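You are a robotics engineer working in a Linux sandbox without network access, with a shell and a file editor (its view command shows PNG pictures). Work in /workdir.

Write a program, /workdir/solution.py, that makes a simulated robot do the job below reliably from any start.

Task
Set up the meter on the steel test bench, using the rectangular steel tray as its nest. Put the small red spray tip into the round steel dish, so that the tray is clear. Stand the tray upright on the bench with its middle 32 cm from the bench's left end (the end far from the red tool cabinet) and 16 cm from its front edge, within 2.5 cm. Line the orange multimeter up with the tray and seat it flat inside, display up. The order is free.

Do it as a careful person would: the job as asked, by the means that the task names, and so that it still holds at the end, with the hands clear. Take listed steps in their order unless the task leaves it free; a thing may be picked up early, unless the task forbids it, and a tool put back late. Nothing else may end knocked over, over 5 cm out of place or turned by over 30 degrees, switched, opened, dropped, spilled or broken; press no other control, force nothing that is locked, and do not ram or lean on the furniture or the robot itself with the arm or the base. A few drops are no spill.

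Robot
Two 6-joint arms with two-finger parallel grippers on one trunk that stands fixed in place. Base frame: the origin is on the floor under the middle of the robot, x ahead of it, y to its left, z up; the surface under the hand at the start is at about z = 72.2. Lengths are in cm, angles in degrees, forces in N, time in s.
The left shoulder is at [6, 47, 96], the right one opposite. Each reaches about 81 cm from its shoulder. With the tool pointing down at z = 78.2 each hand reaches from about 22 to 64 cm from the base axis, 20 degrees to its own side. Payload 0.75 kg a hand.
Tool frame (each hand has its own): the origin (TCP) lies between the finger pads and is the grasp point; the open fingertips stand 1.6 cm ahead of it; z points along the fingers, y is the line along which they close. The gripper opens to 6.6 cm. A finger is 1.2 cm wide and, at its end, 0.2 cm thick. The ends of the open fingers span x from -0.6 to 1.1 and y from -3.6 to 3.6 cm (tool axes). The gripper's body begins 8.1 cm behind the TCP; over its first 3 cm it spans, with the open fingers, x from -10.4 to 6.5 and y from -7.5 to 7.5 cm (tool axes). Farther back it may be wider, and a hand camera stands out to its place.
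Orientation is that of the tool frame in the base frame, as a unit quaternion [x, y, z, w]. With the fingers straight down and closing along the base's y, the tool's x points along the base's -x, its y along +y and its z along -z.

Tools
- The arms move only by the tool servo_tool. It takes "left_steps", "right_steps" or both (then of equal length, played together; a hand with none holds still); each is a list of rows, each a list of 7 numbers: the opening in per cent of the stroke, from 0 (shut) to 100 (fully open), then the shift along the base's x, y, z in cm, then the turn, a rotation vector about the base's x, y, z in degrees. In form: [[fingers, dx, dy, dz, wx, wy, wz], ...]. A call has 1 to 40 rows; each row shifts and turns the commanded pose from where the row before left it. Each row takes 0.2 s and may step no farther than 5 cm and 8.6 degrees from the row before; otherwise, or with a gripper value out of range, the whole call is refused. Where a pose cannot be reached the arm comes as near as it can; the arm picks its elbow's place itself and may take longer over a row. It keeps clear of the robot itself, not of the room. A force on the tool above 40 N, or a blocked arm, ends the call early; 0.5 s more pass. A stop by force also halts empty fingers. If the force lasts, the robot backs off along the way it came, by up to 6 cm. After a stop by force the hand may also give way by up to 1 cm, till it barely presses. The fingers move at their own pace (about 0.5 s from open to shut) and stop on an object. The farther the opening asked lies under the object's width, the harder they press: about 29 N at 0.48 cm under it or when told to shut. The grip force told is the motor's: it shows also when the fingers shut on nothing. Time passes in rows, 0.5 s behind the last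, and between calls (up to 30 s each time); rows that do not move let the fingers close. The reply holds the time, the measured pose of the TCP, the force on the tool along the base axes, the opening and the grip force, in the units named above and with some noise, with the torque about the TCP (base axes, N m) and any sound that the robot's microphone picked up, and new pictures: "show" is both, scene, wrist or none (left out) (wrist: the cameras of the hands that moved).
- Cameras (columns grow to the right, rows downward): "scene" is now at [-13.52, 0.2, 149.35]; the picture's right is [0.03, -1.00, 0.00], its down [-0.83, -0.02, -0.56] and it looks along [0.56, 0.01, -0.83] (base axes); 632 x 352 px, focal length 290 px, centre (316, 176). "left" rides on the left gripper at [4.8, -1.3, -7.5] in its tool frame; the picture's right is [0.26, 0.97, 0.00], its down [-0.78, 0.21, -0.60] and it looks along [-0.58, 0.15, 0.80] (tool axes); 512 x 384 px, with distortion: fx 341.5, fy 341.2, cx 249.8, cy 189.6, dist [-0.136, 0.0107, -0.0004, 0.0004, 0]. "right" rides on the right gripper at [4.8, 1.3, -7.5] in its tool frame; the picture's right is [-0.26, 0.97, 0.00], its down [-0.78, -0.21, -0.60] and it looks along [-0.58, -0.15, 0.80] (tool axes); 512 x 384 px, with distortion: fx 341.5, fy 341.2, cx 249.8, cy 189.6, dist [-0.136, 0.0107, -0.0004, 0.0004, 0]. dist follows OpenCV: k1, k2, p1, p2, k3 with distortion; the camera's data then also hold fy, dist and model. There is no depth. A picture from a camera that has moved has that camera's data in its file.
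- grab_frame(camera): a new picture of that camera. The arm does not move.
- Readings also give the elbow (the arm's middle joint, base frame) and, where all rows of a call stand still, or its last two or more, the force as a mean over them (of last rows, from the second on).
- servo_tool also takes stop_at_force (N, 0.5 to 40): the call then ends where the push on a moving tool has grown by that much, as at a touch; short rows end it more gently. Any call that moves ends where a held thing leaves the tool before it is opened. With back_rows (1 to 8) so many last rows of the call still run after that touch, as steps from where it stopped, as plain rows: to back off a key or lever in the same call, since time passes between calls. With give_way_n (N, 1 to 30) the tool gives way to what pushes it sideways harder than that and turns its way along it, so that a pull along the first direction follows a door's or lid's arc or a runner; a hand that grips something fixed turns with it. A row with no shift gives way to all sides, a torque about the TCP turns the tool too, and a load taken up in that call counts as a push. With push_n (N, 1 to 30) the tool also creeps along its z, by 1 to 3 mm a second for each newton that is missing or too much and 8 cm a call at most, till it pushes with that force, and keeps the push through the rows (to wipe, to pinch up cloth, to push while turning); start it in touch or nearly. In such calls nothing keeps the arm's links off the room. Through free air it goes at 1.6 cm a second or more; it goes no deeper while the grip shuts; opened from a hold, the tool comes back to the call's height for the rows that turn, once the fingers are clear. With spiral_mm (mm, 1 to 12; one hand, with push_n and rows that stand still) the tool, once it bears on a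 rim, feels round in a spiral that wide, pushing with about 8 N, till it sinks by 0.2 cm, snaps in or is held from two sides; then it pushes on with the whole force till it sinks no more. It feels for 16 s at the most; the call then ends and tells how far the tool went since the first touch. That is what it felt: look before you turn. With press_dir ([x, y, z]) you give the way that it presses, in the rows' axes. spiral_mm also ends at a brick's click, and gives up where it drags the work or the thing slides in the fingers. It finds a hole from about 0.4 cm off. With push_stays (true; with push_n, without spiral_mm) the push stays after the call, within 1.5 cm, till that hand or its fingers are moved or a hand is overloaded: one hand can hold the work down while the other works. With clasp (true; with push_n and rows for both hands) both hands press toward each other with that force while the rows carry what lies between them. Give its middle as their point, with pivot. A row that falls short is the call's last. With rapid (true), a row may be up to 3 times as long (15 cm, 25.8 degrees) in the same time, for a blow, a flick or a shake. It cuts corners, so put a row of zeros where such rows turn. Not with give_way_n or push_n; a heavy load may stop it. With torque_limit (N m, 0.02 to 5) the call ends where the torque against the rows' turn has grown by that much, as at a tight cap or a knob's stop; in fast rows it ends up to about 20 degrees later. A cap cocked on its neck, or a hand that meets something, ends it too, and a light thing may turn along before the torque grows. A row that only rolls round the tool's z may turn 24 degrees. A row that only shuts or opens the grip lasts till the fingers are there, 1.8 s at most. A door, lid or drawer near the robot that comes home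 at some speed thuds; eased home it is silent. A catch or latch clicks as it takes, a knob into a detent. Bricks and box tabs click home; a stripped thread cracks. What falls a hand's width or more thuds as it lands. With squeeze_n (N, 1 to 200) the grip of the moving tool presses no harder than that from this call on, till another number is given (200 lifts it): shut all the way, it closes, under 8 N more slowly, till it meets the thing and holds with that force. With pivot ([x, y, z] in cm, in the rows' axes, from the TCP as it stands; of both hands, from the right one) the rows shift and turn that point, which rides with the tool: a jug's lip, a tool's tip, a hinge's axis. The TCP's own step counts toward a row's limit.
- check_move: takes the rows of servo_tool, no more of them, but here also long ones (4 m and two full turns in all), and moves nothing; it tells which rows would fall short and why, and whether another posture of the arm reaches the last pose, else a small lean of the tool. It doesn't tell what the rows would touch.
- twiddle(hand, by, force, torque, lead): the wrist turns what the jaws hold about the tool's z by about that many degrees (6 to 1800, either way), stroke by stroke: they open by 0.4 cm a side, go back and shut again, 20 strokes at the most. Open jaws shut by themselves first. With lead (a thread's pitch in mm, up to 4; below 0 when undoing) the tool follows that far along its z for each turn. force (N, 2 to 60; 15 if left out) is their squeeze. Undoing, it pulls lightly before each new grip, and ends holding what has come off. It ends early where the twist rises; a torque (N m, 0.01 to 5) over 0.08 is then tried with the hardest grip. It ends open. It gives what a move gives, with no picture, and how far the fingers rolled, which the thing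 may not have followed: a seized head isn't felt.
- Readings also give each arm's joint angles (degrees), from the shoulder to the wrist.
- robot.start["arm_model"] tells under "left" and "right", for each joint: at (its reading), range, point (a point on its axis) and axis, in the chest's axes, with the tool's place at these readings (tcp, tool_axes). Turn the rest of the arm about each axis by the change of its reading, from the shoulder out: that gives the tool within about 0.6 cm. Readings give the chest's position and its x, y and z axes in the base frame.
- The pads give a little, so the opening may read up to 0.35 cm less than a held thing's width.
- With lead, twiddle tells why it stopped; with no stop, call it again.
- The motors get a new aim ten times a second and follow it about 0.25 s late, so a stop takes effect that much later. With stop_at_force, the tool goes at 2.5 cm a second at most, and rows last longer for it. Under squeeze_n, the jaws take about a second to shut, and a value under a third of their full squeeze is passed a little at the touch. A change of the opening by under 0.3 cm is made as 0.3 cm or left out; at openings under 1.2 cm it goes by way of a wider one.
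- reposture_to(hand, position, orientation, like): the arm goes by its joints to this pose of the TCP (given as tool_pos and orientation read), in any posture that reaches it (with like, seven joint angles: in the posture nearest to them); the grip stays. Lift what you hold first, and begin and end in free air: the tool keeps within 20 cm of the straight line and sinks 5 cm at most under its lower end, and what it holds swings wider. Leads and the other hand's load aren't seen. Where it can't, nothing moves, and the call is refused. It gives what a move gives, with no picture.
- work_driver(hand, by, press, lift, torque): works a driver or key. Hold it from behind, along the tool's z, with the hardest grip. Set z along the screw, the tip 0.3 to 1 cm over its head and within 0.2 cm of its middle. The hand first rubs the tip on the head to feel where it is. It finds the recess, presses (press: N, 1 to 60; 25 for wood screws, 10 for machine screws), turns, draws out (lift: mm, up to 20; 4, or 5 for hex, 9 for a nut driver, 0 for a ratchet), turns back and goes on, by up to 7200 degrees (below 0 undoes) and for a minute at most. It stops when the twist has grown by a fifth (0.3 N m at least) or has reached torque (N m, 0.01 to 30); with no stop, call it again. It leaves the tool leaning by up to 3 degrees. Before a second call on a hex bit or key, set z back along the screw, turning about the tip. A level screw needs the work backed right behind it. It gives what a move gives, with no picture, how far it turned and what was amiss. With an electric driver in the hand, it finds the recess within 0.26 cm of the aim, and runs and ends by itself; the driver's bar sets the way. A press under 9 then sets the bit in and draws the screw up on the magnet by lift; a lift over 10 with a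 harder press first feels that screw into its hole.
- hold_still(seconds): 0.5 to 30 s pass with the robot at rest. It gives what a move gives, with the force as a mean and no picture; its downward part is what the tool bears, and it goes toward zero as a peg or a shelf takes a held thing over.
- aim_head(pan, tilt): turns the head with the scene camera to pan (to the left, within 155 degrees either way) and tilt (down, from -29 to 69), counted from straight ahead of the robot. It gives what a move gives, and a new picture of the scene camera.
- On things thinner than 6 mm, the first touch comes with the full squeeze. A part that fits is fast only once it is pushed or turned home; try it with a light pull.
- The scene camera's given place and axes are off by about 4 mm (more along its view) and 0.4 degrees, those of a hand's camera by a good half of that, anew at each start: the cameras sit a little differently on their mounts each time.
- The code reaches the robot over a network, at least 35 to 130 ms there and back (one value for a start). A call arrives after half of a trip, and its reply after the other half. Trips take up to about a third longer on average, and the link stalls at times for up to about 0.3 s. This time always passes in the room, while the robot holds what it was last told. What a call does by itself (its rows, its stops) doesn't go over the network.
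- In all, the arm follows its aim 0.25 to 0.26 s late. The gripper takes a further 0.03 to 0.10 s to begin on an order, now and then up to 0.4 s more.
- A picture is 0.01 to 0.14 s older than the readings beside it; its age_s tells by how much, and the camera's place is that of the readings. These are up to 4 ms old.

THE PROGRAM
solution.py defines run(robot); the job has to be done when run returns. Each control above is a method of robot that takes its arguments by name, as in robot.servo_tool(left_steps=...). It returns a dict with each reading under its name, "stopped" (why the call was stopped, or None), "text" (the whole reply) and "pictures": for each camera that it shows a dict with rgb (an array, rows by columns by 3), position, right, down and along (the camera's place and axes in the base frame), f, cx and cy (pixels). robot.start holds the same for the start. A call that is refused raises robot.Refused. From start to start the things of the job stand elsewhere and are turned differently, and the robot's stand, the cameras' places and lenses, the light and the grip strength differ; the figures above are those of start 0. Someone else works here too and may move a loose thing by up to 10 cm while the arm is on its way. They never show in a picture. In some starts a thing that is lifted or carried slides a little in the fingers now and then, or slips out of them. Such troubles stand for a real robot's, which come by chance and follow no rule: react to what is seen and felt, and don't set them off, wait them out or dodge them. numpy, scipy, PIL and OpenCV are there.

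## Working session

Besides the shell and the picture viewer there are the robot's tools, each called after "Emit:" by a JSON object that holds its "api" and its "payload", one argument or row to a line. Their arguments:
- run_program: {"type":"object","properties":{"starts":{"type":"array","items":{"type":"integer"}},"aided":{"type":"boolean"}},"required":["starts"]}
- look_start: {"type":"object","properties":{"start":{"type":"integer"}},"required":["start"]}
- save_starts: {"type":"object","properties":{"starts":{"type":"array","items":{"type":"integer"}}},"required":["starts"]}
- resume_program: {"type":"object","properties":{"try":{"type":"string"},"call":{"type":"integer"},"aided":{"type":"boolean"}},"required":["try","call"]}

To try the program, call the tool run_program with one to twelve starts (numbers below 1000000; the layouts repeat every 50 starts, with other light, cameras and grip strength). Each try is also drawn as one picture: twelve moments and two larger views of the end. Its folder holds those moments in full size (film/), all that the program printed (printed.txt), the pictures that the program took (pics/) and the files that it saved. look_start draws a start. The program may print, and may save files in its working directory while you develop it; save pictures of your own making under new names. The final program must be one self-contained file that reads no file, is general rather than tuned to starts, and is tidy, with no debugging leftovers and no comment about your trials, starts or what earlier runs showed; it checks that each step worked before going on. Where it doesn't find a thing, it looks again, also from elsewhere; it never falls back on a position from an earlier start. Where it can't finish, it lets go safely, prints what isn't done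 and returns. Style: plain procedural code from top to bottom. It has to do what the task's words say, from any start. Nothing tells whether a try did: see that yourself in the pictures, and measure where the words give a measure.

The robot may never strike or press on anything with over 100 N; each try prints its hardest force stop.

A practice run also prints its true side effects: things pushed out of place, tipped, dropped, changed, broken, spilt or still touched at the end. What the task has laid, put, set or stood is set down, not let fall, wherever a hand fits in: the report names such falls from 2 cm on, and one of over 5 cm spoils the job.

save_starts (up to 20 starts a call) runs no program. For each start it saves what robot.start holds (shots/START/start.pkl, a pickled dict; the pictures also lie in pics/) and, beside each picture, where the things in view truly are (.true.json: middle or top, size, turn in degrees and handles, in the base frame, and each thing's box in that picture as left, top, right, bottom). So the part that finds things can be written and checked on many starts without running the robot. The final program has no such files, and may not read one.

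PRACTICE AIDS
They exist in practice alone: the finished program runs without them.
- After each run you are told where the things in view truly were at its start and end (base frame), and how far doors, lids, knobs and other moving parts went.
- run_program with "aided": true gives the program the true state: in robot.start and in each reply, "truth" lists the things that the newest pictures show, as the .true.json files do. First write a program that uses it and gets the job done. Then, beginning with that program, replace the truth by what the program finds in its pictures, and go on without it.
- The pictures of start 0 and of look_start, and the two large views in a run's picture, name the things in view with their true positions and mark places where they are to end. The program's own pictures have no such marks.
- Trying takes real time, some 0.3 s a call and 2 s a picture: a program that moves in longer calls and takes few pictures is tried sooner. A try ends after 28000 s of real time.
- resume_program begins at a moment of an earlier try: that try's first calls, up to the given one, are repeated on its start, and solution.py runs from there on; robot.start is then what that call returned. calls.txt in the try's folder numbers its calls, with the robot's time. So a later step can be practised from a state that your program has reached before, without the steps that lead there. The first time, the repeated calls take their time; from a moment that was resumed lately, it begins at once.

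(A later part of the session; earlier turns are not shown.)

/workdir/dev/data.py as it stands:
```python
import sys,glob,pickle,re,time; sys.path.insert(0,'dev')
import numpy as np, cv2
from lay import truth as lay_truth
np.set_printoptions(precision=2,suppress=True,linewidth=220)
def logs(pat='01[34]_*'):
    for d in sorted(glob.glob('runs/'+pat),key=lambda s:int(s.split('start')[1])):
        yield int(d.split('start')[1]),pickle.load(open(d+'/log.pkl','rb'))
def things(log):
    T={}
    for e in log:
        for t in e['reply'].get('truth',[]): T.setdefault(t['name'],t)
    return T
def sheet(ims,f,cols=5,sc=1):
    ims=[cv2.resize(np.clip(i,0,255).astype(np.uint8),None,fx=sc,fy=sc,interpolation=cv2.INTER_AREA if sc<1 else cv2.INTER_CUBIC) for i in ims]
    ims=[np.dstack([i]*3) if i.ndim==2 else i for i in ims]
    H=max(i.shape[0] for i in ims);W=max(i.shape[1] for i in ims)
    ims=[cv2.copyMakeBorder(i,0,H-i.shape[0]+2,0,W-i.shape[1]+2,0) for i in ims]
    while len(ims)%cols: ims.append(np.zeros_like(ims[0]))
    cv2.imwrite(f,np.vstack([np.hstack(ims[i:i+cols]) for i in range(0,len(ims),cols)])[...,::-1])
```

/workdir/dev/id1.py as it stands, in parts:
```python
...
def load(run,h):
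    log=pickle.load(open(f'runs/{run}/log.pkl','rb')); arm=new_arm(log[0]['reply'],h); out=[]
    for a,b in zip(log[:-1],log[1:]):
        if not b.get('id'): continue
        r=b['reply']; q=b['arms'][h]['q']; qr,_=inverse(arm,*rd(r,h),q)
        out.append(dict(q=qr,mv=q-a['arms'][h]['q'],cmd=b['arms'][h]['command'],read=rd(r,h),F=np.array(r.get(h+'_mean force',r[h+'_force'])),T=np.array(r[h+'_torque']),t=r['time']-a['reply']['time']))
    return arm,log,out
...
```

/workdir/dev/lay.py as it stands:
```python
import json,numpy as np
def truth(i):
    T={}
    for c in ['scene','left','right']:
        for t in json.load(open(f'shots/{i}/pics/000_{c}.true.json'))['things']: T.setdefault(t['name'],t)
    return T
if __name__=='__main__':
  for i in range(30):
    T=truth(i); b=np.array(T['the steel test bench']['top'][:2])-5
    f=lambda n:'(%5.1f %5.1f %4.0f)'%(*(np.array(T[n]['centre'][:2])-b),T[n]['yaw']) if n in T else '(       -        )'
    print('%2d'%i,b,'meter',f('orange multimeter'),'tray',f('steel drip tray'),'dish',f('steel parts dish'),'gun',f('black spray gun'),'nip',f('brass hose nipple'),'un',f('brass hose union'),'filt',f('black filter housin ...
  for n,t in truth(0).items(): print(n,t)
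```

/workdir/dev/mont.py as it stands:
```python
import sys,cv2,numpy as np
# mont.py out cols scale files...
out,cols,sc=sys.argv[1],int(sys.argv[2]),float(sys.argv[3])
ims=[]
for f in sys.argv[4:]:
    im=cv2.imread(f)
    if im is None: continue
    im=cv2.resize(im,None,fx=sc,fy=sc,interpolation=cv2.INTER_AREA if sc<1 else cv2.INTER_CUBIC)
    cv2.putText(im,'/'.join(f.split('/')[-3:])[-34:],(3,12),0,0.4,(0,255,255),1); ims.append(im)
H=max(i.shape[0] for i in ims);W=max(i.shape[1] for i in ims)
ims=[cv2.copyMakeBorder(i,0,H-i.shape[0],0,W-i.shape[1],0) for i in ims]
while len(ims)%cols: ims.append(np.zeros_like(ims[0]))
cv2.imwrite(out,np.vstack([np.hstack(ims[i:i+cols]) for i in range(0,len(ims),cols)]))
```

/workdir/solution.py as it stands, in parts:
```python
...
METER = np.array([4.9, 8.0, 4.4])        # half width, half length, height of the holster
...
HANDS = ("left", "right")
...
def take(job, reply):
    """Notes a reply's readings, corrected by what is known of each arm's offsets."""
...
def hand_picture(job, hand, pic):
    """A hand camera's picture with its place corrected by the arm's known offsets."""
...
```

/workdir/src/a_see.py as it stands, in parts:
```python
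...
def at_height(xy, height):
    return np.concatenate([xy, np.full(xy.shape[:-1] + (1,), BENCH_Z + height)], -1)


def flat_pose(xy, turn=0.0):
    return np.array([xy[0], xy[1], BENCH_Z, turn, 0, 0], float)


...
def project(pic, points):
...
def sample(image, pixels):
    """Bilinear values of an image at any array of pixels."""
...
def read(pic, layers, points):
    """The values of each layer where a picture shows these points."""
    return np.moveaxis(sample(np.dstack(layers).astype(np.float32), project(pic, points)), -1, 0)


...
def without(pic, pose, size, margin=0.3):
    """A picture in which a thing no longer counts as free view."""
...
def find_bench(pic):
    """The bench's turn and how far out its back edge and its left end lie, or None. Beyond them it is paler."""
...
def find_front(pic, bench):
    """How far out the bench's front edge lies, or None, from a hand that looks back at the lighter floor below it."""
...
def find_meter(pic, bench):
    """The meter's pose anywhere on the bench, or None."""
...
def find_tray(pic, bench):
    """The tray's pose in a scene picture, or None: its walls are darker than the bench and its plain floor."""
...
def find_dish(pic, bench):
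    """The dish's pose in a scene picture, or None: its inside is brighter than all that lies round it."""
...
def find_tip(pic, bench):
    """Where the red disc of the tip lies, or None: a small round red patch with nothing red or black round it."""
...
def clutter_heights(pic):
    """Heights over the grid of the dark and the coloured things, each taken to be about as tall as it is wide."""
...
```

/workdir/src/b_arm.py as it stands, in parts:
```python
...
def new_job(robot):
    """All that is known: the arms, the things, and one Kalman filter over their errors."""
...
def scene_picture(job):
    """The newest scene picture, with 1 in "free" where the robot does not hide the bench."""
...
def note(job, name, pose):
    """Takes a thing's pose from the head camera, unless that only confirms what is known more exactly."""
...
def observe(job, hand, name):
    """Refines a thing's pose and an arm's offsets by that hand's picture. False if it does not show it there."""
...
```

```bash
cd /workdir; cat dev/ex9.py; cat dev/act.py | sed -n 1,400p | tail -120; ls runs/014_start1 runs/014_start1/pics; cat shots/1/*.true.json 2>/dev/null | head -50; ls shots/1 shots/1/pics
```

```text
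def truth(job,name='orange multimeter'):
    for e in LOG[::-1]:
        for t in e['reply'].get('truth',[]):
            if t['name']==name: return t
def run(robot):
    job={'robot':robot}
    for h in HANDS: job[h]=new_arm(robot.start,h)
    take(job,robot.start)
    try: test(job)
    finally: pickle.dump(LOG,open('log.pkl','wb'))
def bearing(job,h,p):
    d=p[:2]-job[h]['points'][0][:2]; return np.degrees(np.arctan2(d[1],d[0]))
def test(job):
    robot=job['robot']
    pass
    move(job,{'left':[(np.array([30,44,105.]),aim(0,0))],'right':[(np.array([28,-40,107.]),aim(0,0))]},step=4.5,rest=2)
    take(job,robot.aim_head(pan=0,tilt=56))
    m=np.array([*truth(job)['centre'][:2],BENCH_Z]); tip=np.array([*truth(job,'red spray tip')['centre'][:2],BENCH_Z])
    W={}
    for h in HANDS:
        b=bearing(job,h,m); W[h]=[(m-heading(b)*17+UP*18,aim(b,12))]
    move(job,W,show='both',rest=2)
    b=bearing(job,'left',tip)
    move(job,{'left':[(tip-heading(b)*8+UP*16,aim(b,0))],'right':[(np.array([28,-40,107.]),aim(0,0))]},show='none',rest=2)
    move(job,{'left':[job['left']['goal']]},show='both')
    move(job,{'left':[(np.array([37,25,92.]),aim(-100,0)),(np.array([37,25,90.]),aim(-172,8))]},show='wrist',rest=2); print(job['left']['miss'])
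    move(job,{'left':[(np.array([37,25,92.]),aim(-100,0)),(tip-heading(-35)*12+UP*8,aim(-35,30))]},show='wrist',rest=2)
    rows = {hand: [] for hand in commands}
    for poses in zip(*commands.values()):
        last = {hand: job[hand]["command"] for hand in commands}
        n = 1
        for hand, pose in zip(commands, poses):
            n = max(n, int(np.ceil(np.linalg.norm(pose[0] - last[hand][0]) / 4.8)),
                    int(np.ceil(np.degrees(np.linalg.norm(spin_of(pose[1] @ last[hand][1].T))) / 8.4)))
        for hand, pose in zip(commands, poses):
            row = np.r_[pose[0] - last[hand][0], np.degrees(spin_of(pose[1] @ last[hand][1].T))] / n
            rows[hand] += [[job[hand]["grip"], *row.tolist()]] * n
            job[hand]["command"] = pose
    for hand in rows:
        rows[hand] += [[job[hand]["grip"], 0, 0, 0, 0, 0, 0]] * rest
    total = len(rows[hand])
    for first in range(0, total, 40):
        reply = job["robot"].servo_tool(show=show if first + 40 >= total else "none", **options,
                                        **{hand + "_steps": r[first:first + 40] for hand, r in rows.items()})
        take(job, reply)
        if reply["stopped"]:
            print("STOP", reply["stopped"])
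            for hand in commands:
                relax(job[hand])
            return False
    return True


def move(job, ways, step=3.5, show="none", rest=1, learn=0.6, **options):
    """Takes each hand through its list of poses."""
    starts = {hand: [(job[hand]["p"], job[hand]["R"])] + way[:-1] for hand, way in ways.items()}
    legs = len(next(iter(ways.values())))
    counts = [max(row_count(starts[hand][k], ways[hand][k], step) for hand in ways) for k in range(legs)]
    commands, aims = {}, {}
    for hand, way in ways.items():
        arm, commands[hand] = job[hand], []
        q = arm["q"]
        for a, b, n in zip(starts[hand], way, counts):
            for k in range(n):
                before = q
                q, _ = joints_for(arm, *between(a, b, (k + 1) / n), q)
                arm["slack"] = np.clip(arm["slack"] + np.degrees(q - before) / 0.1, -1, 1)
                commands[hand].append(lead(arm, q))
        aims[hand] = q
    done = play(job, commands, show, rest, **options)
    for hand, way in ways.items():
        arm = job[hand]
        arm["goal"] = way[-1]
        arm["miss"] = way[-1][0] - arm["p"]
        arm["qmiss"] = np.degrees(aims[hand] - arm["q"])  # DEV
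        if done:
            arm["bias"] = np.clip(arm["bias"] + learn * np.degrees(aims[hand] - arm["q"]) * [0, 1, 1, 0, 1, 0], -1.5, 1.5)
    return done


def settle(job, hands, within=0.15, tries=3):
    for _ in range(tries):
        off = [hand for hand in hands if np.linalg.norm(job[hand]["miss"][:3]) > within]
        if off:
            move(job, {hand: [job[hand]["goal"]] for hand in off})


def finger_mask(pic, arm):
    """1 where the hand's own fingers leave the picture free."""
    free = np.ones(pic["rgb"].shape[:2], np.float32)
    section = np.array([[-0.55, 0, 2.0], [1.0, 0, 1.9], [1.0, 0.4, 1.9], [-0.55, 0.4, 2.0],
                        [-1.9, 0, -3.8], [3.3, 0, -3.8], [3.3, 2.6, -3.8], [-1.9, 2.6, -3.8]])
    rays_ = np.array([a + t * (b - a) for a, b in zip(section[:4], section[4:]) for t in np.linspace(0, 1.3, 9)])
    for side in (-1, 1):
        points = (rays_ + [0, arm["width"] / 2 - 0.12, 0]) * [1, side, 1]
        hull = cv2.convexHull(project(pic, arm["read"][0] + points @ arm["read"][1].T).astype(np.int32))
        cv2.fillConvexPoly(free, hull, 0)
    return free


def hand_picture(job, hand, pic):
    """A hand camera's picture with its place corrected by the arm's known offsets."""
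    arm = job[hand]
    e = error_map(arm, arm["q"]) @ arm["error"]
    turn, tcp = spin(np.radians(e[3:])), arm["read"][0]
    fixed = dict(pic, free=finger_mask(pic, arm), position=tcp + e[:3] + turn @ (pic["position"] - tcp), pivot=tcp + e[:3])
    fixed.update({name: turn @ pic[name] for name in ("right", "down", "along")})
    return fixed


def calibrate(job, hand, pic, seen, known, doubt=(0.12, 0.12, 0.1, 0.3, 0.3, 0.4)):
    """Updates an arm's offsets from where its camera saw a thing whose place is known."""
    arm = job[hand]
    turn = spin(UP * np.radians(known[3] - seen[3]))
    miss = np.r_[known[:3] + turn @ (pic["pivot"] - seen[:3]) - pic["pivot"],
                 np.degrees(spin_of(turn @ spin(np.radians([seen[4], seen[5], 0])).T))]
    m = error_map(arm, arm["q"])
    gain = arm["doubt"] @ m.T @ np.linalg.inv(m @ arm["doubt"] @ m.T + np.diag(np.square(doubt)))
    arm["error"] = arm["error"] + gain @ miss
    arm["doubt"] = (np.eye(15) - gain @ m) @ arm["doubt"]
    take(job, job["reply"])
    return miss


def hand_balls(width):
    """Balls [x, y, z, radius] in tool axes that cover a hand."""
    finger = [[0.2, 0.1, 1.2, 0.6], [0.3, 0.3, 0, 0.9], [0.5, 0.6, -1.7, 1.3], [0.7, 0.8, -3.8, 1.9], [0.5, 1.2, -6.5, 2.3]]
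    body = [[0, y, -9.8, 2.5] for y in (-5.5, -2, 2, 5.5)]
    body += [[4.6, 0, -8.3, 2.0], [-4, 0, -13, 2.2], [-8, 0, -11.5, 3.0], [0, 0, -14, 3.5], [0, 0, -19, 3.5]]
    return np.array([[x, side * (width / 2 + y), z, r] for side in (-1, 1) for x, y, z, r in finger] + body)


def scene_picture(job):
    """The newest scene picture, with 1 in "free" where the robot does not hide the bench."""
    pic = job["reply"]["pictures"]["scene"]
    free = np.ones(pic["rgb"].shape[:2], np.float32)
    for hand in HANDS:
        arm = job[hand]
        balls, joints = hand_balls(arm["width"]), forward(arm, arm["q"])[3]
        points = np.vstack([arm["p"] + balls[:, :3] @ arm["R"].T,
                            np.linspace(joints[1], joints[2], 10), np.linspace(joints[2], joints[4], 10)])
        radii = np.r_[balls[:, 3] + 0.4, [4.5] * 20] * pic["f"] / ((points - pic["position"]) @ pic["along"])
        for centre, radius in zip(np.round(project(pic, points)).astype(int), radii):
            cv2.circle(free, centre.tolist(), int(radius + 0.5), 0, -1)
    platform = np.array([[x, y, PLATFORM[1]] for x, y in ((PLATFORM[0] + 0.6, 60), (PLATFORM[0] + 0.6, -60), (-15, -60), (-15, 60))])
    cv2.fillConvexPoly(free, project(pic, platform).astype(np.int32), 0)
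    return dict(pic, free=free)
runs/014_start1:
calls.txt
film
film.png
log.pkl
pics
printed.txt
solution.py

runs/014_start1/pics:
000_left.json
000_left.png
000_right.json
000_right.png
000_scene.json
000_scene.png
002_scene.json
002_scene.png
003_left.json
003_left.png
003_right.json
003_right.png
003_scene.json
003_scene.png
005_left.json
005_left.png
005_scene.json
005_scene.png
006_left.json
006_left.png
008_left.json
008_left.png
shots/1:
pics
start.pkl

shots/1/pics:
000_left.json
000_left.png
000_left.true.json
000_right.json
000_right.png
000_right.true.json
000_scene.json
000_scene.png
000_scene.true.json
```

View /workdir/start0/pics/000_scene.png

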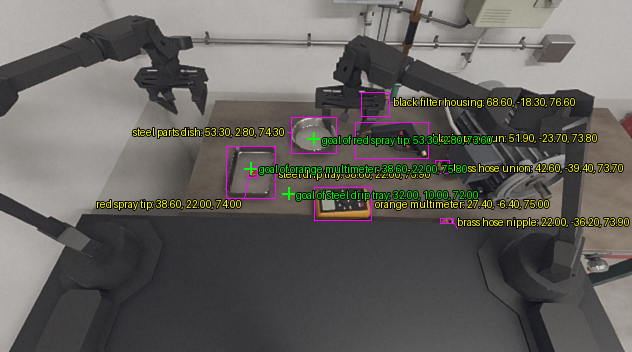

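```bash
cd /workdir; cat > dev/build.py <<'EOF'
import sys,re,glob
def source(dev=True,extra=None):
    s=''.join(open(f).read() for f in sorted(glob.glob('/workdir/src/[a-d]_*.py')))
    if extra: s+=open(extra).read()
    if not dev: s=''.join(l for l in s.splitlines(True) if '# DEV' not in l)
    return s
if __name__=='__main__':
    a=sys.argv[1:]
    s=source('final' not in a,next((x for x in a if x.endswith('.py')),None))
    compile(s,'solution.py','exec'); open('/workdir/solution.py','w').write(s); print(len(s.splitlines()),'lines')
EOF
cat > dev/S.py <<'EOF'
import sys; sys.path.insert(0,'/workdir/dev')
from build import source as _source
open('/tmp/_sol.py','w').write(_source())
exec(compile(_source(),'/tmp/_sol.py','exec'))
from data import logs,things,sheet
class Fake:
    def __init__(s,start): s.start=start
def tp(t): return flat_pose(t['centre'],t['yaw'])
EOF
cat > dev/w1.py <<'EOF'
from S import *
for i,log in logs():
    T=things(log); job=new_job(Fake(log[0]['reply'])); take(job,log[2]['reply'])
    t0=time.process_time()
    pic=scene_picture(job); b=find_bench(pic); goal=np.array(T['the steel test bench']['top'][:2])-5
    print('=====',i,b,goal+[41.5,32])
    m=find_meter(pic,b); p2=without(pic,m,METER); tr=find_tray(p2,b); d=find_dish(p2,b); tip=find_tip(p2,b); c=clutter_heights(pic)
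    print('  err meter',(m-tp(T['orange multimeter']))[:4],'tray',(tr-tp(T['steel drip tray']))[:4],'dish',d[:2]-T['steel parts dish']['centre'][:2],'tip',None if tip is None else tip-T['red spray tip']['centre'][:2],'t',round(time.process_time()-t0,1))
    job['bench']=b; note(job,'meter',m); note(job,'tray',tr)
    take(job,log[3]['reply'])
    for h in HANDS: observe(job,h,'meter')
    take(job,log[5]['reply']); observe(job,'left','tray')
    tip=find_tip(without(hand_picture(job,'left'),job['meter'],METER),b); print('  tip rel tray',tip-job['tray'][:2], 'tray err',(job['tray']-tp(T['steel drip tray']))[:4],'meter err',(job['meter']-tp(T['orange multimeter']))[:4])
    if 'left' in log[6]['reply']['pictures'] and len(log)>7:
        take(job,log[6]['reply']); observe(job,'left','tray')
        pic=without(without(hand_picture(job,'left'),job['meter'],METER),job['tray'],TRAY,0.6)
        print('  FRONT',find_front(pic,b),'true',goal[0]-16)
        take(job,log[7]['reply']); observe(job,'left','tray')
        tip=find_tip(without(hand_picture(job,'left'),job['meter'],METER),b); print('  tip rel tray',None if tip is None else tip-job['tray'][:2])
EOF
python3 dev/w1.py
```

```text
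===== 0 {'turn': np.float64(0.0), 'back': np.float64(73.75), 'left': np.float64(42.0)} [73.5 42. ]
   meter [27.71 -6.27 72.2   4.66  0.    0.  ] 0.7923076923076923 1.0
   tray [38.89 21.89 72.2  90.22 -0.    0.  ] 0.5769660145428371
   dish [53.79  2.56] 0.5662244
   tip [39. 22.] 4.523663
  err meter [ 0.31  0.13 -0.   -0.34] tray [  0.29  -0.11   0.   180.22] dish [ 0.49 -0.24] tip [ 0.14 -0.01] t 1.4
   observe left meter [ 1.06  0.71 -0.27  3.35  2.91  0.36] view 1.00 found 0.88 chi 4.2 [0.23 0.16 0.41 0.43 0.52 1.18]
   observe right meter [-0.24  0.21 -0.43  1.79 -0.63 -0.95] view 1.00 found 0.94 chi 0.6 [0.15 0.11 0.54 0.58 0.88 0.88]
   observe left tray [ 0.17  0.38  0.09 -0.31 -0.03 -0.51] view 0.68 found 0.99 chi 1.8 [0.12 0.16 0.22 0.3  0.74 0.6 ]
   tip [39. 22.] 5.2299023
  tip rel tray [ 0.01 -0.02] tray err [  0.45   0.08   0.   179.96] meter err [ 0.29 -0.02 -0.    0.14]
===== 1 {'turn': np.float64(0.0), 'back': np.float64(89.5), 'left': np.float64(38.0)} [88.5 37. ]
   meter [ 38.47 -12.28  72.2   76.82   0.     0.  ] 1.0 1.0
   tray [47.   21.02 72.2  88.01 -0.   -0.  ] 0.42397554986128494
   dish [68.23 14.97] 0.5007423
   tip [48.  21.5] 5.4114785
  err meter [ 0.47  0.72 -0.   -0.18] tray [ -0.     0.52  -0.   178.01] dish [1.13 0.97] tip [0.58 0.8 ] t 1.4
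   observe left meter [-0.45 -1.12 -0.3  -1.43  0.84  0.9 ] view 0.95 found 0.98 chi 2.2 [0.12 0.14 0.56 0.64 1.01 0.66]
   observe right meter [-1.14  0.06 -0.19  3.57 -1.23 -1.56] view 0.91 found 1.00 chi 2.3 [0.12 0.17 0.55 0.77 0.75 0.99]
   observe left tray [ 0.17  0.31  0.09  2.05 -0.1  -0.02] view 0.82 found 1.00 chi 1.9 [0.14 0.16 0.25 0.22 0.67 0.72]
   tip [47. 21.] 5.06644
  tip rel tray [-0.02 -0.02] tray err [  0.14   0.67  -0.   179.59] meter err [ 0.41  0.45 -0.   -0.36]
   observe left tray [-0.15  0.11  0.08  0.2   0.22 -0.75] view 0.25 found 0.97 chi 0.2 [0.79 1.62 1.39 0.97 4.08 2.7 ]
   front 31.09999999999991 [0.21 0.21 0.27 0.4 ] 0.40743256
  FRONT 31.29999999999991 true 31.0
   observe left tray [-0.01 -0.38  0.06 -0.41  0.14 -0.02] view 0.70 found 0.96 chi 0.9 [0.14 0.05 0.22 0.32 0.47 0.38]
   tip [47.5 21. ] 6.605322
  tip rel tray [ 0.06 -0.05]
===== 2 {'turn': np.float64(-0.25), 'back': np.float64(74.5), 'left': np.float64(43.5)} [73.5 42. ]
   meter [28.74 -8.09 72.2  38.03  0.    0.  ] 0.7769230769230769 0.9801980198019802
   tray [40.61 22.81 72.2  90.18  0.    0.  ] 0.5207524043325152
   dish [60.84  8.08] 0.49515107
   tip [40.5 23. ] 4.522661
  err meter [ 0.64  0.81 -0.    0.03] tray [  0.81   0.81   0.   180.18] dish [1.04 1.08] tip [0.34 0.91] t 1.4
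   observe left meter [-1.37 -1.11 -0.61 -5.32  3.37  0.18] view 1.00 found 0.88 chi 7.7 [0.29 0.17 0.31 0.38 0.88 1.  ]
   observe right meter [ 1.04 -2.51  0.07 -8.22  3.39  5.42] view 1.00 found 0.88 chi 14.8 [0.17 0.17 0.29 0.77 0.85 0.59]
   observe left tray [-0.12  0.01 -0.02 -1.18 -0.92  0.14] view 0.83 found 1.00 chi 1.6 [0.11 0.15 0.2  0.22 0.62 0.59]
   tip [40.5 23. ] 4.984086
  tip rel tray [-0.04 -0.04] tray err [  0.69   0.77   0.   179.23] meter err [ 0.7   0.49 -0.   -0.44]
===== 3 {'turn': np.float64(0.5), 'back': np.float64(78.75), 'left': np.float64(41.5)} [78.5 42. ]
   meter [ 38.22 -18.36  72.2  -27.11   0.     0.  ] 1.0 1.0
   tray [44.44 21.87 72.2  90.46  0.   -0.  ] 0.5504755878754881
   dish [64.75  7.29] 0.4162301
   tip [44.5 22. ] 4.094241
  err meter [ 0.12  0.04 -0.   -0.11] tray [ -0.06  -0.13   0.   180.46] dish [0.25 0.29] tip [-0.12 -0.02] t 1.4
   observe left meter [-1.4  -1.42 -0.6  -3.43  3.56 -4.46] view 0.97 found 0.98 chi 10.1 [0.17 0.12 0.53 0.73 1.   0.64]
   observe right meter [-0.28  0.32 -0.78  3.19 -0.3   0.77] view 1.00 found 0.93 chi 3.0 [0.19 0.16 0.48 0.45 0.56 1.18]
   observe left tray [ 0.42  0.2   0.21 -0.36  0.36 -0.05] view 0.86 found 1.00 chi 1.2 [0.13 0.14 0.23 0.21 0.61 0.66]
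   tip [44.5 22. ] 4.9811273
  tip rel tray [-0.02 -0.02] tray err [  0.21   0.01   0.   180.18] meter err [ 0.07 -0.2  -0.    0.52]
===== 4 {'turn': np.float64(0.0), 'back': np.float64(78.0), 'left': np.float64(37.5)} [78.5 37. ]
   meter [ 31.58 -19.16  72.2  149.8    0.     0.  ] 1.0 1.0
   tray [41.66 17.24 72.2  90.06  0.    0.  ] 0.558201309936411
   dish [57.62 -5.49] 0.5615035
   tip [42.  17.5] 4.888523
  err meter [-0.02  0.44 -0.   -0.2 ] tray [ -0.54   0.24   0.   180.06] dish [0.32 0.51] tip [-0.34  0.32] t 1.3
   observe left meter [ 0.03 -0.69 -0.37 -2.41  1.75 -0.82] view 1.00 found 0.92 chi 2.6 [0.17 0.13 0.45 0.75 0.96 0.57]
   observe right meter [ 0.48 -0.4  -0.26  0.03 -0.24  1.12] view 1.00 found 0.95 chi 0.9 [0.21 0.22 0.38 0.4  0.6  1.22]
   observe left tray [ 0.69  0.18 -0.1   0.    0.02 -0.4 ] view 0.78 found 1.00 chi 1.5 [0.14 0.14 0.23 0.24 0.64 0.68]
   tip [42.  17.5] 4.908593
  tip rel tray [-0.01 -0.01] tray err [ -0.13   0.35   0.   180.14] meter err [ 0.    0.29 -0.   -0.24]
===== 6 {'turn': np.float64(0.25), 'back': np.float64(74.0), 'left': np.float64(36.75)} [73.5 37. ]
   meter [ 31.93 -21.11  72.2  -36.27   0.     0.  ] 1.0 1.0
   tray [40.64 16.69 72.2  91.12 -0.   -0.  ] 0.49852665956712694
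   dish [61.11  1.99] 0.5002227
   tip [41. 17.] 3.4711363
  err meter [ 0.33 -0.31 -0.   -0.27] tray [  0.04  -0.31   0.   181.12] dish [ 0.51 -0.01] tip [-0.03 -0.28] t 1.3
   observe left meter [-0.99 -0.47 -0.02 -1.06  0.4  -1.52] view 0.95 found 1.00 chi 1.2 [0.16 0.12 0.48 0.71 0.93 0.6 ]
   observe right meter [-0.41  0.71 -0.57  1.82  0.37  0.  ] view 1.00 found 0.95 chi 1.2 [0.23 0.21 0.33 0.39 0.68 1.15]
   observe left tray [ 0.26  0.34 -0.08 -1.3  -0.57  0.14] view 0.81 found 1.00 chi 1.3 [0.15 0.12 0.24 0.22 0.57 0.73]
   tip [40.5 17. ] 4.9432697
  tip rel tray [-0.05 -0.04] tray err [  0.15  -0.15   0.   180.21] meter err [ 0.25 -0.37 -0.    0.13]
   observe left tray [-0.02  0.15  0.03 -0.06  0.72 -0.04] view 0.43 found 0.98 chi 0.6 [0.7  0.59 0.73 1.26 2.41 1.79]
   front 15.899999999999961 [0.1  0.12 0.16 0.62] 0.6265514
  FRONT 16.299999999999958 true 16.0
   observe left tray [ 0.01 -0.24  0.09 -0.09  0.23  0.16] view 0.73 found 0.98 chi 1.3 [0.12 0.06 0.22 0.29 0.41 0.43]
   tip [41.  16.5] 6.483895
  tip rel tray [ 0.01 -0.11]
===== 7 {'turn': np.float64(0.5), 'back': np.float64(79.25), 'left': np.float64(47.0)} [78.5 47. ]
   meter [30.41 -3.12 72.2  15.04  0.    0.  ] 1.0 1.0
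   tray [45.37 27.41 72.2  89.82  0.   -0.  ] 0.6232826633245817
   dish [65.44 12.49] 0.3699669
   tip [45.5 27.5] 3.4110649
  err meter [ 0.01  0.48 -0.   -0.96] tray [  0.57   0.41  -0.   179.82] dish [0.64 0.49] tip [0.29 0.4 ] t 1.5
   observe left meter [ 0.07 -0.8  -0.33  0.03  2.03 -0.28] view 1.00 found 0.88 chi 3.3 [0.28 0.18 0.33 0.37 0.49 1.29]
   observe right meter [-0.51 -0.61  0.03  2.79 -0.11  1.87] view 0.95 found 0.98 chi 4.7 [0.15 0.12 0.45 0.68 0.93 0.62]
   observe left tray [-0.44  0.1   0.1   0.01 -0.1  -0.42] view 0.86 found 0.99 chi 1.5 [0.1  0.15 0.17 0.21 0.64 0.51]
   tip [45.  27.5] 5.041119
  tip rel tray [-0.01 -0.04] tray err [  0.35   0.43  -0.   179.79] meter err [ 0.17  0.21 -0.   -0.37]
   observe left tray [ 0.11  0.15  0.04  0.03  0.27 -0.23] view 0.18 found 0.96 chi 0.3 [1.2  1.38 1.25 1.53 4.28 4.36]
   front 21.499999999999943 [0.13 0.21 0.7  0.87] 0.91584176
  FRONT 21.94999999999994 true 21.0
   observe left tray [ 0.01 -0.26  0.05 -0.2  -0.02 -0.18] view 0.71 found 0.88 chi 0.3 [0.2  0.08 0.25 0.32 0.47 0.44]
   tip [45.5 27. ] 6.6701584
  tip rel tray [ 0.1  -0.17]
===== 9 {'turn': np.float64(0.0), 'back': np.float64(84.5), 'left': np.float64(37.25)} [83.5 37. ]
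   meter [ 34.65 -18.13  72.2  -52.84  -0.     0.  ] 1.0 1.0
   tray [42.3  20.64 72.2  88.92 -0.   -0.  ] 0.47498470951727634
   dish [64.   14.33] 0.5107195
   tip [43. 21.] 4.426625
  err meter [ 0.95 -0.03 -0.    0.16] tray [  0.3   -0.06  -0.   178.92] dish [1.4  0.33] tip [0.61 0.02] t 1.3
   observe left meter [-1.24 -0.06 -0.54 -0.43  1.14 -1.99] view 0.96 found 0.97 chi 2.7 [0.21 0.15 0.34 0.79 0.83 0.67]
   observe right meter [-1.58  0.23 -0.45  2.93 -0.96  0.76] view 1.00 found 0.97 chi 2.1 [0.23 0.25 0.26 0.35 1.04 0.85]
   observe left tray [ 0.12  0.18  0.39  1.75 -0.09 -0.21] view 0.80 found 0.98 chi 4.2 [0.14 0.14 0.24 0.23 0.64 0.72]
   tip [42.5 21. ] 5.3451314
  tip rel tray [ 0.04 -0.05] tray err [  0.43   0.02  -0.   180.21] meter err [ 0.73 -0.09 -0.    0.38]
   observe left tray [ 0.23 -0.27 -0.07  0.22  0.34 -1.11] view 0.40 found 1.00 chi 2.1 [0.84 0.98 0.53 1.42 3.19 2.5 ]
   front 26.299999999999926 [0.12 0.13 0.19 0.37] 0.3757002
  FRONT 26.44999999999992 true 26.0
   observe left tray [-0.15 -0.29  0.04 -0.54 -0.66  0.58] view 0.70 found 0.94 chi 2.4 [0.18 0.06 0.24 0.3  0.46 0.45]
   tip [42.5 20.5] 6.6115794
  tip rel tray [ 0.07 -0.1 ]
===== 13 {'turn': np.float64(-0.25), 'back': np.float64(78.5), 'left': np.float64(42.75)} [78.5 42. ]
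   meter [ 31.45 -11.9   72.2   78.48   0.     0.  ] 0.9230769230769231 1.0
   tray [40.49 22.19 72.2  92.06 -0.   -0.  ] 0.5512724966111323
   dish [57.08  4.99] 0.4906094
   tip [40.5 22.5] 4.809357
  err meter [ 0.45  0.4  -0.    0.48] tray [  0.29   0.19  -0.   182.06] dish [0.78 0.69] tip [0.27 0.31] t 1.4
   observe left meter [ 0.45  0.18  0.07  1.96 -1.18  2.87] view 0.95 found 0.93 chi 2.2 [0.11 0.14 0.51 0.72 0.91 0.74]
   observe right meter [ 0.53 -1.3  -0.17 -3.75  0.54  1.59] view 1.00 found 1.00 chi 2.1 [0.13 0.15 0.37 0.66 0.6  0.81]
   observe left tray [-0.23  0.48  0.05 -2.03 -0.66  0.28] view 0.76 found 0.99 chi 2.6 [0.14 0.15 0.24 0.24 0.68 0.71]
   tip [40.5 22.5] 5.524134
  tip rel tray [-0.05 -0.02] tray err [  0.15   0.41  -0.   180.58] meter err [ 0.51  0.24 -0.    0.47]
   observe left tray [-0.06 -0.18 -0.1  -0.09  0.59 -0.3 ] view 0.47 found 0.99 chi 0.6 [0.67 0.6  0.21 1.02 1.93 2.08]
   front 20.799999999999944 [0.12 0.14 0.19 0.72] 0.7380783
  FRONT 21.14999999999994 true 21.0
   observe left tray [-0.16 -0.24  0.24 -0.07 -0.06  0.63] view 0.57 found 1.00 chi 2.2 [0.11 0.07 0.22 0.44 0.57 0.36]
   tip [40.5 22. ] 6.817622
  tip rel tray [ 0.03 -0.12]
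===== 17 {'turn': np.float64(-0.25), 'back': np.float64(74.25), 'left': np.float64(37.75)} [73.5 37. ]
   meter [ 28.84 -13.33  72.2  184.49   0.    -0.  ] 0.9615384615384616 0.992
   tray [32.27 21.41 72.2  90.13  0.    0.  ] 0.34395581270513076
   dish [53.31 11.84] 0.56189847
   tip [32.5 22. ] 3.9729733
  err meter [  0.64  -0.13  -0.   360.49] tray [  0.27  -0.09   0.   180.13] dish [1.31 0.34] tip [0.2  0.26] t 1.3
   observe left meter [ 0.49 -0.05 -0.38  3.33 -3.07  1.31] view 1.00 found 0.90 chi 3.3 [0.26 0.14 0.41 0.41 0.57 1.3 ]
   observe right meter [-1.81  0.56  0.02  4.52 -2.85 -1.1 ] view 0.97 found 1.00 chi 3.8 [0.15 0.11 0.51 0.61 0.81 0.86]
   observe left tray [-0.28  0.15  0.09  0.64  0.54 -0.43] view 0.73 found 0.99 chi 1.1 [0.15 0.13 0.24 0.25 0.61 0.71]
   tip [32.  21.5] 5.026991
  tip rel tray [0.   0.01] tray err [  0.15   0.     0.   180.61] meter err [  0.55  -0.1   -0.   360.6 ]
   observe left tray [-0.57  0.01  0.06 -0.    0.48 -0.16] view 0.67 found 0.97 chi 1.9 [0.16 0.19 0.14 0.31 0.7  0.51]
   front 16.39999999999996 [0.13 0.13 0.29 0.72] 0.7166866
  FRONT 16.09999999999996 true 16.0
   observe left tray [ 0.03 -0.12  0.22 -0.21  0.22  0.32] view 0.60 found 0.99 chi 0.9 [0.05 0.05 0.25 0.33 0.54 0.53]
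   tip [32.5 21. ] 5.829516
  tip rel tray [ 0.04 -0.08]
===== 19 {'turn': np.float64(0.25), 'back': np.float64(78.25), 'left': np.float64(36.75)} [78.5 37. ]
   meter [  32.66  -17.36   72.2  -163.77    0.      0.  ] 1.0 0.9923076923076923
   tray [36.64 20.59 72.2  89.77 -0.    0.  ] 0.5340233037493518
   dish [58.12  0.81] 0.5745283
   tip [37. 21.] 3.5404346
  err meter [-0.04 -0.06 -0.    0.23] tray [ -0.36  -0.31  -0.   179.77] dish [0.62 0.01] tip [-0.37 -0.02] t 1.3
   observe left meter [-0.31 -1.14 -0.48 -0.43 -2.04 -2.41] view 1.00 found 0.92 chi 2.4 [0.29 0.16 0.31 0.4  0.57 1.33]
   observe right meter [-0.56  1.34  0.    2.94 -1.82 -3.37] view 0.96 found 0.95 chi 5.1 [0.16 0.11 0.43 0.69 0.82 0.63]
   observe left tray [ 0.01  0.45  0.09 -0.08  0.78 -0.71] view 0.80 found 0.99 chi 2.2 [0.16 0.13 0.26 0.22 0.61 0.77]
   tip [37. 21.] 5.2899537
  tip rel tray [-0.    0.02] tray err [ -0.27  -0.03  -0.   179.86] meter err [-0.18 -0.14 -0.    0.14]
   observe left tray [-0.47 -0.1   0.16 -0.06  0.91  0.21] view 0.53 found 0.99 chi 2.1 [0.58 0.37 0.2  0.77 1.25 1.48]
   front 21.29999999999994 [0.14 0.16 0.17 0.57] 0.5775916
  FRONT 21.049999999999944 true 21.0
   observe left tray [ 0.26  0.04  0.26  0.1   0.01 -0.03] view 0.64 found 0.97 chi 3.1 [0.09 0.06 0.22 0.33 0.46 0.44]
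   tip [37.  20.5] 6.8454084
  tip rel tray [ 0.14 -0.05]
===== 20 {'turn': np.float64(0.75), 'back': np.float64(79.75), 'left': np.float64(36.5)} [78.5 37. ]
   meter [ 31.72  -9.75  72.2  -88.85   0.    -0.  ] 1.0 0.9692307692307692
   tray [37.93 20.14 72.2  90.11 -0.    0.  ] 0.4110143853399405
   dish [57.61 -2.8 ] 0.67741656
   tip [38. 20.] 3.7419245
  err meter [ 1.02  0.15 -0.   -0.85] tray [  0.93   0.14  -0.   180.11] dish [ 1.51 -0.2 ] tip [0.72 0.08] t 1.3
   observe left meter [-1.81 -0.71 -0.39 -1.61  0.57 -2.83] view 0.90 found 0.95 chi 3.3 [0.23 0.18 0.6  1.13 0.92 1.21]
   observe right meter [-1.12  0.5  -0.23  1.2   1.1  -1.11] view 0.92 found 0.98 chi 1.5 [0.15 0.15 0.64 0.87 0.99 1.04]
   observe left tray [-0.4   0.09 -0.26 -0.03  0.24 -1.09] view 0.80 found 1.00 chi 1.3 [0.16 0.14 0.26 0.23 0.65 0.76]
   tip [38. 20.] 4.93204
  tip rel tray [-0.03 -0.  ] tray err [  0.76   0.18  -0.   179.9 ] meter err [ 0.85  0.07 -0.   -0.67]
   observe left tray [ 0.01  0.03 -0.12  0.38  1.51 -1.3 ] view 0.57 found 1.00 chi 3.8 [0.57 0.38 0.22 0.83 1.33 1.46]
   front 22.29999999999994 [0.12 0.15 0.15 0.51] 0.5141042
  FRONT 22.249999999999936 true 21.0
   observe left tray [-0.09 -0.27  0.01 -0.48 -0.11 -0.19] view 0.74 found 0.97 chi 1.5 [0.06 0.05 0.21 0.27 0.4  0.47]
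   tip [38. 20.] 6.524499
  tip rel tray [-0.   -0.03]
===== 22 {'turn': np.float64(0.25), 'back': np.float64(76.75), 'left': np.float64(45.75)} [78.5 47. ]
   meter [ 30.88  -5.67  72.2  -43.02  -0.     0.  ] 0.9692307692307692 0.4126984126984127
   meter [  31.35  -10.09   71.21 -132.33   -0.49    1.83] 0.9692307692307692 1.0
   tray [41.37 26.42 72.2  90.02  0.   -0.  ] 0.6647110107753957
   dish [61.62 11.92] 0.46161392
   tip [42.  26.5] 4.6492987
  err meter [-0.25 -0.19 -0.99  0.67] tray [ -1.33  -0.58  -0.   180.02] dish [-1.08 -0.08] tip [-0.94 -0.58] t 1.5
   observe left meter [-0.69 -0.16  0.2  -3.62  1.07 -3.06] view 0.97 found 0.91 chi 2.5 [0.24 0.19 0.49 0.44 1.24 0.8 ]
   observe right meter [ 1.25 -0.55  0.7  -4.63  2.88 -0.02] view 0.98 found 0.95 chi 3.7 [0.18 0.16 0.26 0.75 0.75 0.64]
   observe left tray [ 1.03 -0.06 -0.54 -0.04 -1.64  1.99] view 0.85 found 1.00 chi 18.6 [0.09 0.16 0.16 0.21 0.63 0.48]
   tip [41.5 26.5] 5.01961
  tip rel tray [-0.23 -0.  ] tray err [ -1.    -0.6   -0.   179.84] meter err [-0.31 -0.15 -0.99  0.34]
   observe left tray [-0.07  0.35  0.23 -0.02  0.77  0.2 ] view 0.30 found 0.98 chi 1.5 [1.11 1.08 0.77 1.35 3.11 3.87]
   front 19.19999999999995 [0.13 0.13 0.18 0.9 ] 0.91796845
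  FRONT 19.599999999999948 true 21.0
   observe left tray [ 0.85 -0.76  0.36 -0.12 -0.93 -0.3 ] view 0.69 found 0.95 chi 8.7 [0.2  0.07 0.25 0.31 0.48 0.43]
   tip [42. 26.] 6.5715084
  tip rel tray [ 0.02 -0.09]
===== 26 {'turn': np.float64(0.0), 'back': np.float64(78.0), 'left': np.float64(37.25)} [78.5 37. ]
   meter [ 33.18 -17.62  72.2    3.32   0.     0.  ] 1.0 1.0
   tray [36.71 13.5  72.2  91.02  0.    0.  ] 0.6116768595093742
   dish [57.13 -7.99] 0.5561959
   tip [37.  13.5] 4.16646
  err meter [-0.02  0.48 -0.    0.32] tray [ -0.29   0.2   -0.   181.02] dish [0.13 0.51] tip [-0.2   0.38] t 1.3
   observe left meter [ 0.56 -0.64 -0.26  0.61 -0.2   1.97] view 1.00 found 0.84 chi 2.0 [0.21 0.15 0.45 0.45 0.58 1.16]
   observe right meter [ 0.54 -1.21 -0.17 -1.11  0.14  2.44] view 1.00 found 0.97 chi 2.9 [0.14 0.13 0.46 0.69 0.88 0.73]
   observe left tray [ 0.21  0.64  0.18 -1.22 -0.72  0.52] view 0.70 found 0.99 chi 3.2 [0.17 0.13 0.25 0.27 0.64 0.78]
   tip [37.  13.5] 5.1481338
  tip rel tray [-0.02 -0.01] tray err [ -0.17   0.51  -0.   179.98] meter err [ 0.11  0.16 -0.    0.65]
   observe left tray [-0.89 -0.42  0.13 -0.52  0.4   0.92] view 0.40 found 0.97 chi 6.6 [1.07 0.28 1.01 1.03 2.21 2.52]
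   front 21.79999999999994 [0.12 0.18 0.23 0.61] 0.6160681
  FRONT 21.94999999999994 true 21.0
   observe left tray [-0.27 -0.18 -0.19 -0.31 -0.36  1.07] view 0.61 found 0.96 chi 4.4 [0.17 0.07 0.22 0.47 0.48 0.38]
   tip [37.  13.5] 6.711607
  tip rel tray [ 0.02 -0.08]
```

```bash
cd /workdir; cat > dev/w2.py <<'EOF'
from S import *
import io,contextlib
ims=[]
for i,log in logs():
    if i not in (0,1,3,4,7,22): continue
    T=things(log); job=new_job(Fake(log[0]['reply'])); take(job,log[2]['reply'])
    pic=scene_picture(job); b=find_bench(pic)
    p2=without(without(pic,tp(T['orange multimeter']),METER,1.5),tp(T['steel drip tray']),TRAY,1.5)
    p2=without(p2,tp(T['steel parts dish']),DISH[[0,0,1]],1)
    c=clutter_heights(p2)
    top=sample(pic['rgb'].astype(np.float32),project(pic,at_height(GRID,1))); fr=sample(p2['free'],project(pic,at_height(GRID,1)))
    v=top*1.3; v[fr<0.9]*=[0.6,0.6,1.3]
    for h,col in ((3,(0,255,0)),(8,(255,255,0)),(20,(255,0,0))):
        m=np.uint8(c>h); v[(m-cv2.erode(m,np.ones((3,3))))>0]=col
    ims.append(v[::-1,::-1])
sheet(ims,'viz/a.png',2,2)
EOF
python3 dev/w2.py; python3 - <<'EOF'
import pickle,numpy as np
np.set_printoptions(precision=2,suppress=True,linewidth=200)
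s=pickle.load(open('/workdir/shots/1/start.pkl','rb'))
for h in ('left','right'):
    for k,v in s['arm_model'][h].items(): print(h,k,np.array(v).tolist())
EOF
```

```text
left at [32.69, 15.2, 0.0, 80.35, 0.02, 85.24, 32.54]
left range [[-175.0, 175.0], [-104.0, 70.0], [0.0, 0.0], [2.0, 178.0], [-175.0, 175.0], [-105.0, 126.0], [-175.0, 175.0]]
left point [[6.0, 47.0, -4.8], [6.0, 47.0, 0.0], [6.0, 47.0, 0.0], [17.46, 39.65, 27.39], [34.21, 28.9, 25.45], [42.59, 23.52, 24.48], [42.46, 23.6, 14.01]]
left axis [[0.0, 0.0, -1.0], [0.5401, 0.8416, 0.0], [0.0, 0.0, 0.0], [0.5401, 0.8416, 0.0], [-0.8377, 0.5375, 0.0969], [0.54, 0.8416, -0.0004], [0.012, -0.0072, 0.9999]]
left slides [False, False, False, False, False, False, False]
left tcp [42.36, 23.67, 4.51]
left tool_axes [[-0.9999, 0.0017, 0.0112], [0.0018, 1.0, 0.0071], [-0.0112, 0.0072, -0.9999]]
right at [53.87, 26.24, 0.0, 68.02, 0.0, 86.53, 53.77]
right range [[-175.0, 175.0], [-104.0, 70.0], [0.0, 0.0], [2.0, 178.0], [-175.0, 175.0], [-105.0, 126.0], [-175.0, 175.0]]
right point [[6.0, -47.0, -4.81], [6.0, -47.0, 0.0], [6.0, -47.0, 0.0], [16.97, -31.97, 24.28], [28.73, -15.86, 22.79], [34.61, -7.81, 22.05], [34.52, -7.93, 11.58]]
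right axis [[0.0, 0.0, 1.0], [-0.8077, 0.5896, 0.0], [0.0, 0.0, 0.0], [-0.8077, 0.5896, 0.0], [0.588, 0.8055, -0.0742], [-0.8077, 0.5896, 0.0], [-0.0081, -0.0111, -0.9999]]
right slides [False, False, False, False, False, False, False]
right tcp [34.45, -8.03, 2.08]
right tool_axes [[-1.0, -0.0009, 0.0073], [-0.001, 0.9999, -0.0111], [-0.0073, -0.0111, -0.9999]]
```

View /workdir/viz/a.png

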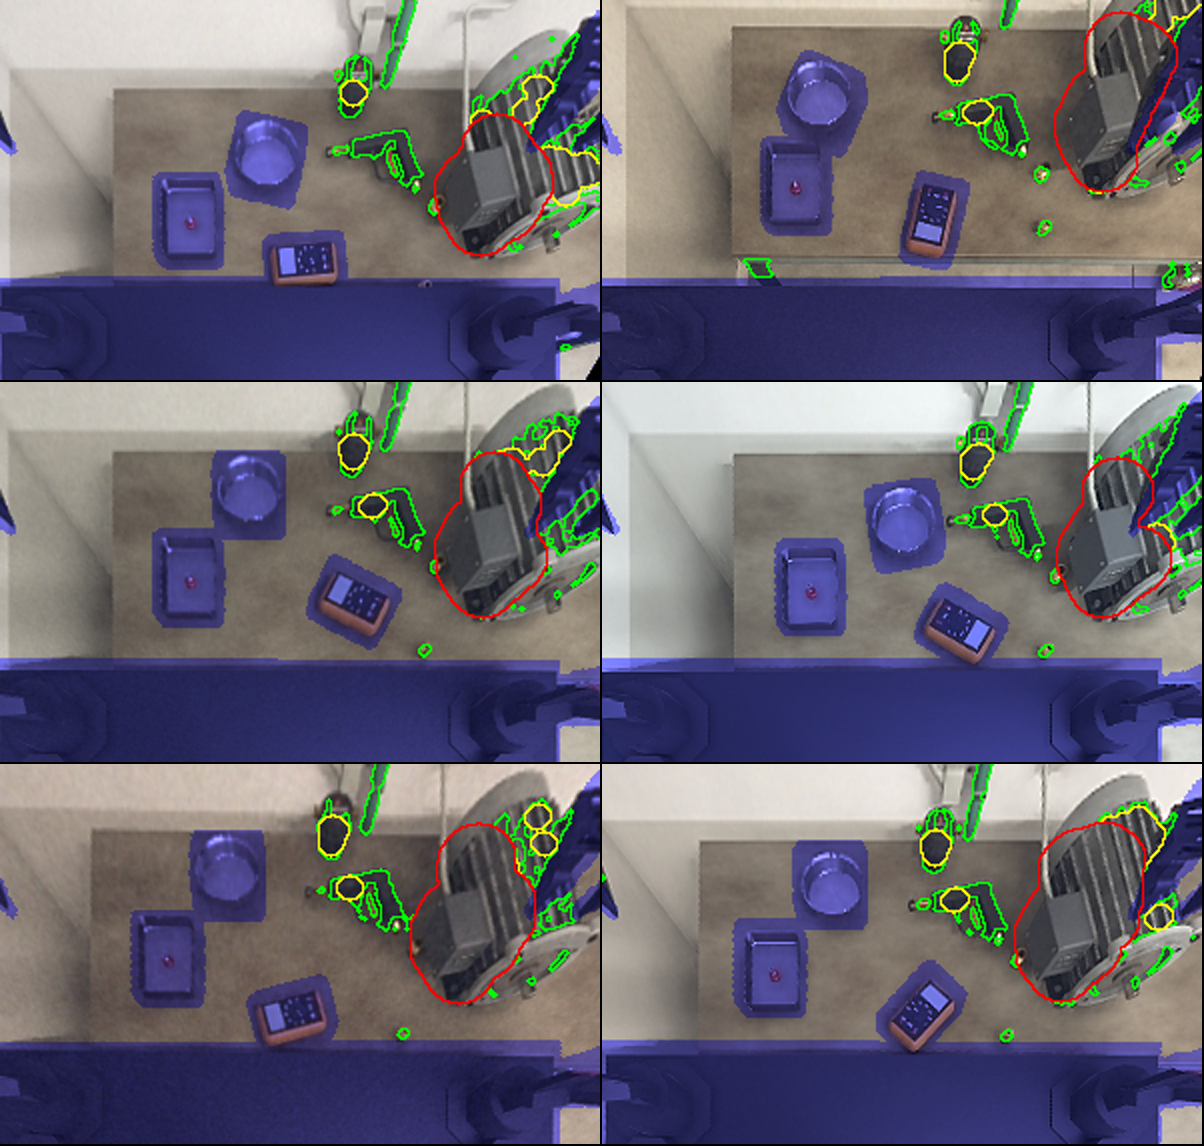

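```bash
cd /workdir; ls runs/012_start25/pics | grep png | tr '\n' ' '; grep -n "lean 52" -A3 runs/012_start25/printed.txt | head; cat runs/012_start25/calls.txt | cut -c1-150 | sed -n 20,45p
```

```text
000_left.png 000_right.png 000_scene.png 001_scene.png 002_left.png 002_right.png 003_left.png 003_right.png 005_left.png 005_right.png 005_scene.png 006_left.png 006_right.png 006_scene.png 007_scene.png 008_scene.png 009_scene.png 010_scene.png 011_scene.png 012_scene.png 013_left.png 013_right.png 014_left.png 014_right.png 015_left.png 015_right.png 015_scene.png 016_left.png 016_right.png 016_scene.png 017_scene.png 018_scene.png 019_scene.png 020_scene.png 021_scene.png 022_scene.png 023_scene.png 024_scene.png 025_scene.png 026_scene.png 027_scene.png 028_scene.png 029_scene.png 030_scene.png 031_scene.png 032_scene.png 033_left.png 033_right.png 034_left.png 034_right.png 036_left.png 036_right.png 036_scene.png 037_left.png 037_right.png 037_scene.png 038_scene.png 039_scene.png 040_scene.png 041_scene.png 042_scene.png 043_scene.png 044_scene.png 045_scene.png 046_scene.png 047_scene.png 048_scene.png 049_scene.png 050_scene.png 051_scene.png 052_scene.png 053_scene.png 38:== lean 52 roll 90 w 6.6 touch meter [30.6, -5.4, 75.0] 83.0 0 mid-meter [-0.23  0.06 -0.31] sep 9.74 sq [-0.68 -8.02] t 28.8
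39-     l miss [ 0.12  0.05 -0.28] qmiss [-0.02  0.33 -0.02  0.59 -0.32 -1.1 ] slack [ 1.  1. -1.] bias [-0.12  0.16] F [-12.1  25.9  12.1] w 6.6
40-     r miss [-0.1   0.02 -0.29] qmiss [ 0.03  0.58 -0.08  0.28  0.41 -0.72] slack [ 1.  1. -1.] bias [-0.12  0.1 ] F [-11.2 -20.9  13.8] w 6.6
41-squeeze meter [30.6, -5.4, 75.0] 83.0 0 mid-meter [-0.23  0.07 -0.31] sep 9.73 sq [ -1.5  -15.09] t 29.8
20 32.5 s servo_tool
21 34.0 s servo_tool
22 35.4 s servo_tool
23 37.1 s servo_tool
24 39.0 s servo_tool
25 40.0 s servo_tool
26 42.2 s servo_tool
27 43.8 s servo_tool
28 45.3 s servo_tool
29 46.5 s servo_tool
30 47.8 s servo_tool
31 50.0 s servo_tool
32 53.9 s servo_tool
33 55.6 s servo_tool
34 57.0 s servo_tool
35 58.5 s servo_tool
36 59.7 s servo_tool
37 61.0 s servo_tool
38 62.0 s servo_tool
39 63.2 s servo_tool
40 64.5 s servo_tool
41 66.0 s servo_tool
42 67.6 s servo_tool
43 69.3 s servo_tool
44 71.1 s servo_tool
45 72.4 s servo_tool
```

```bash
cd /workdir; P=runs/012_start25/pics; python3 dev/mont.py viz/a.png 3 1 $P/015_left.png $P/015_right.png $P/015_scene.png $P/016_left.png $P/016_right.png $P/024_scene.png
```

```text
(no output)
```

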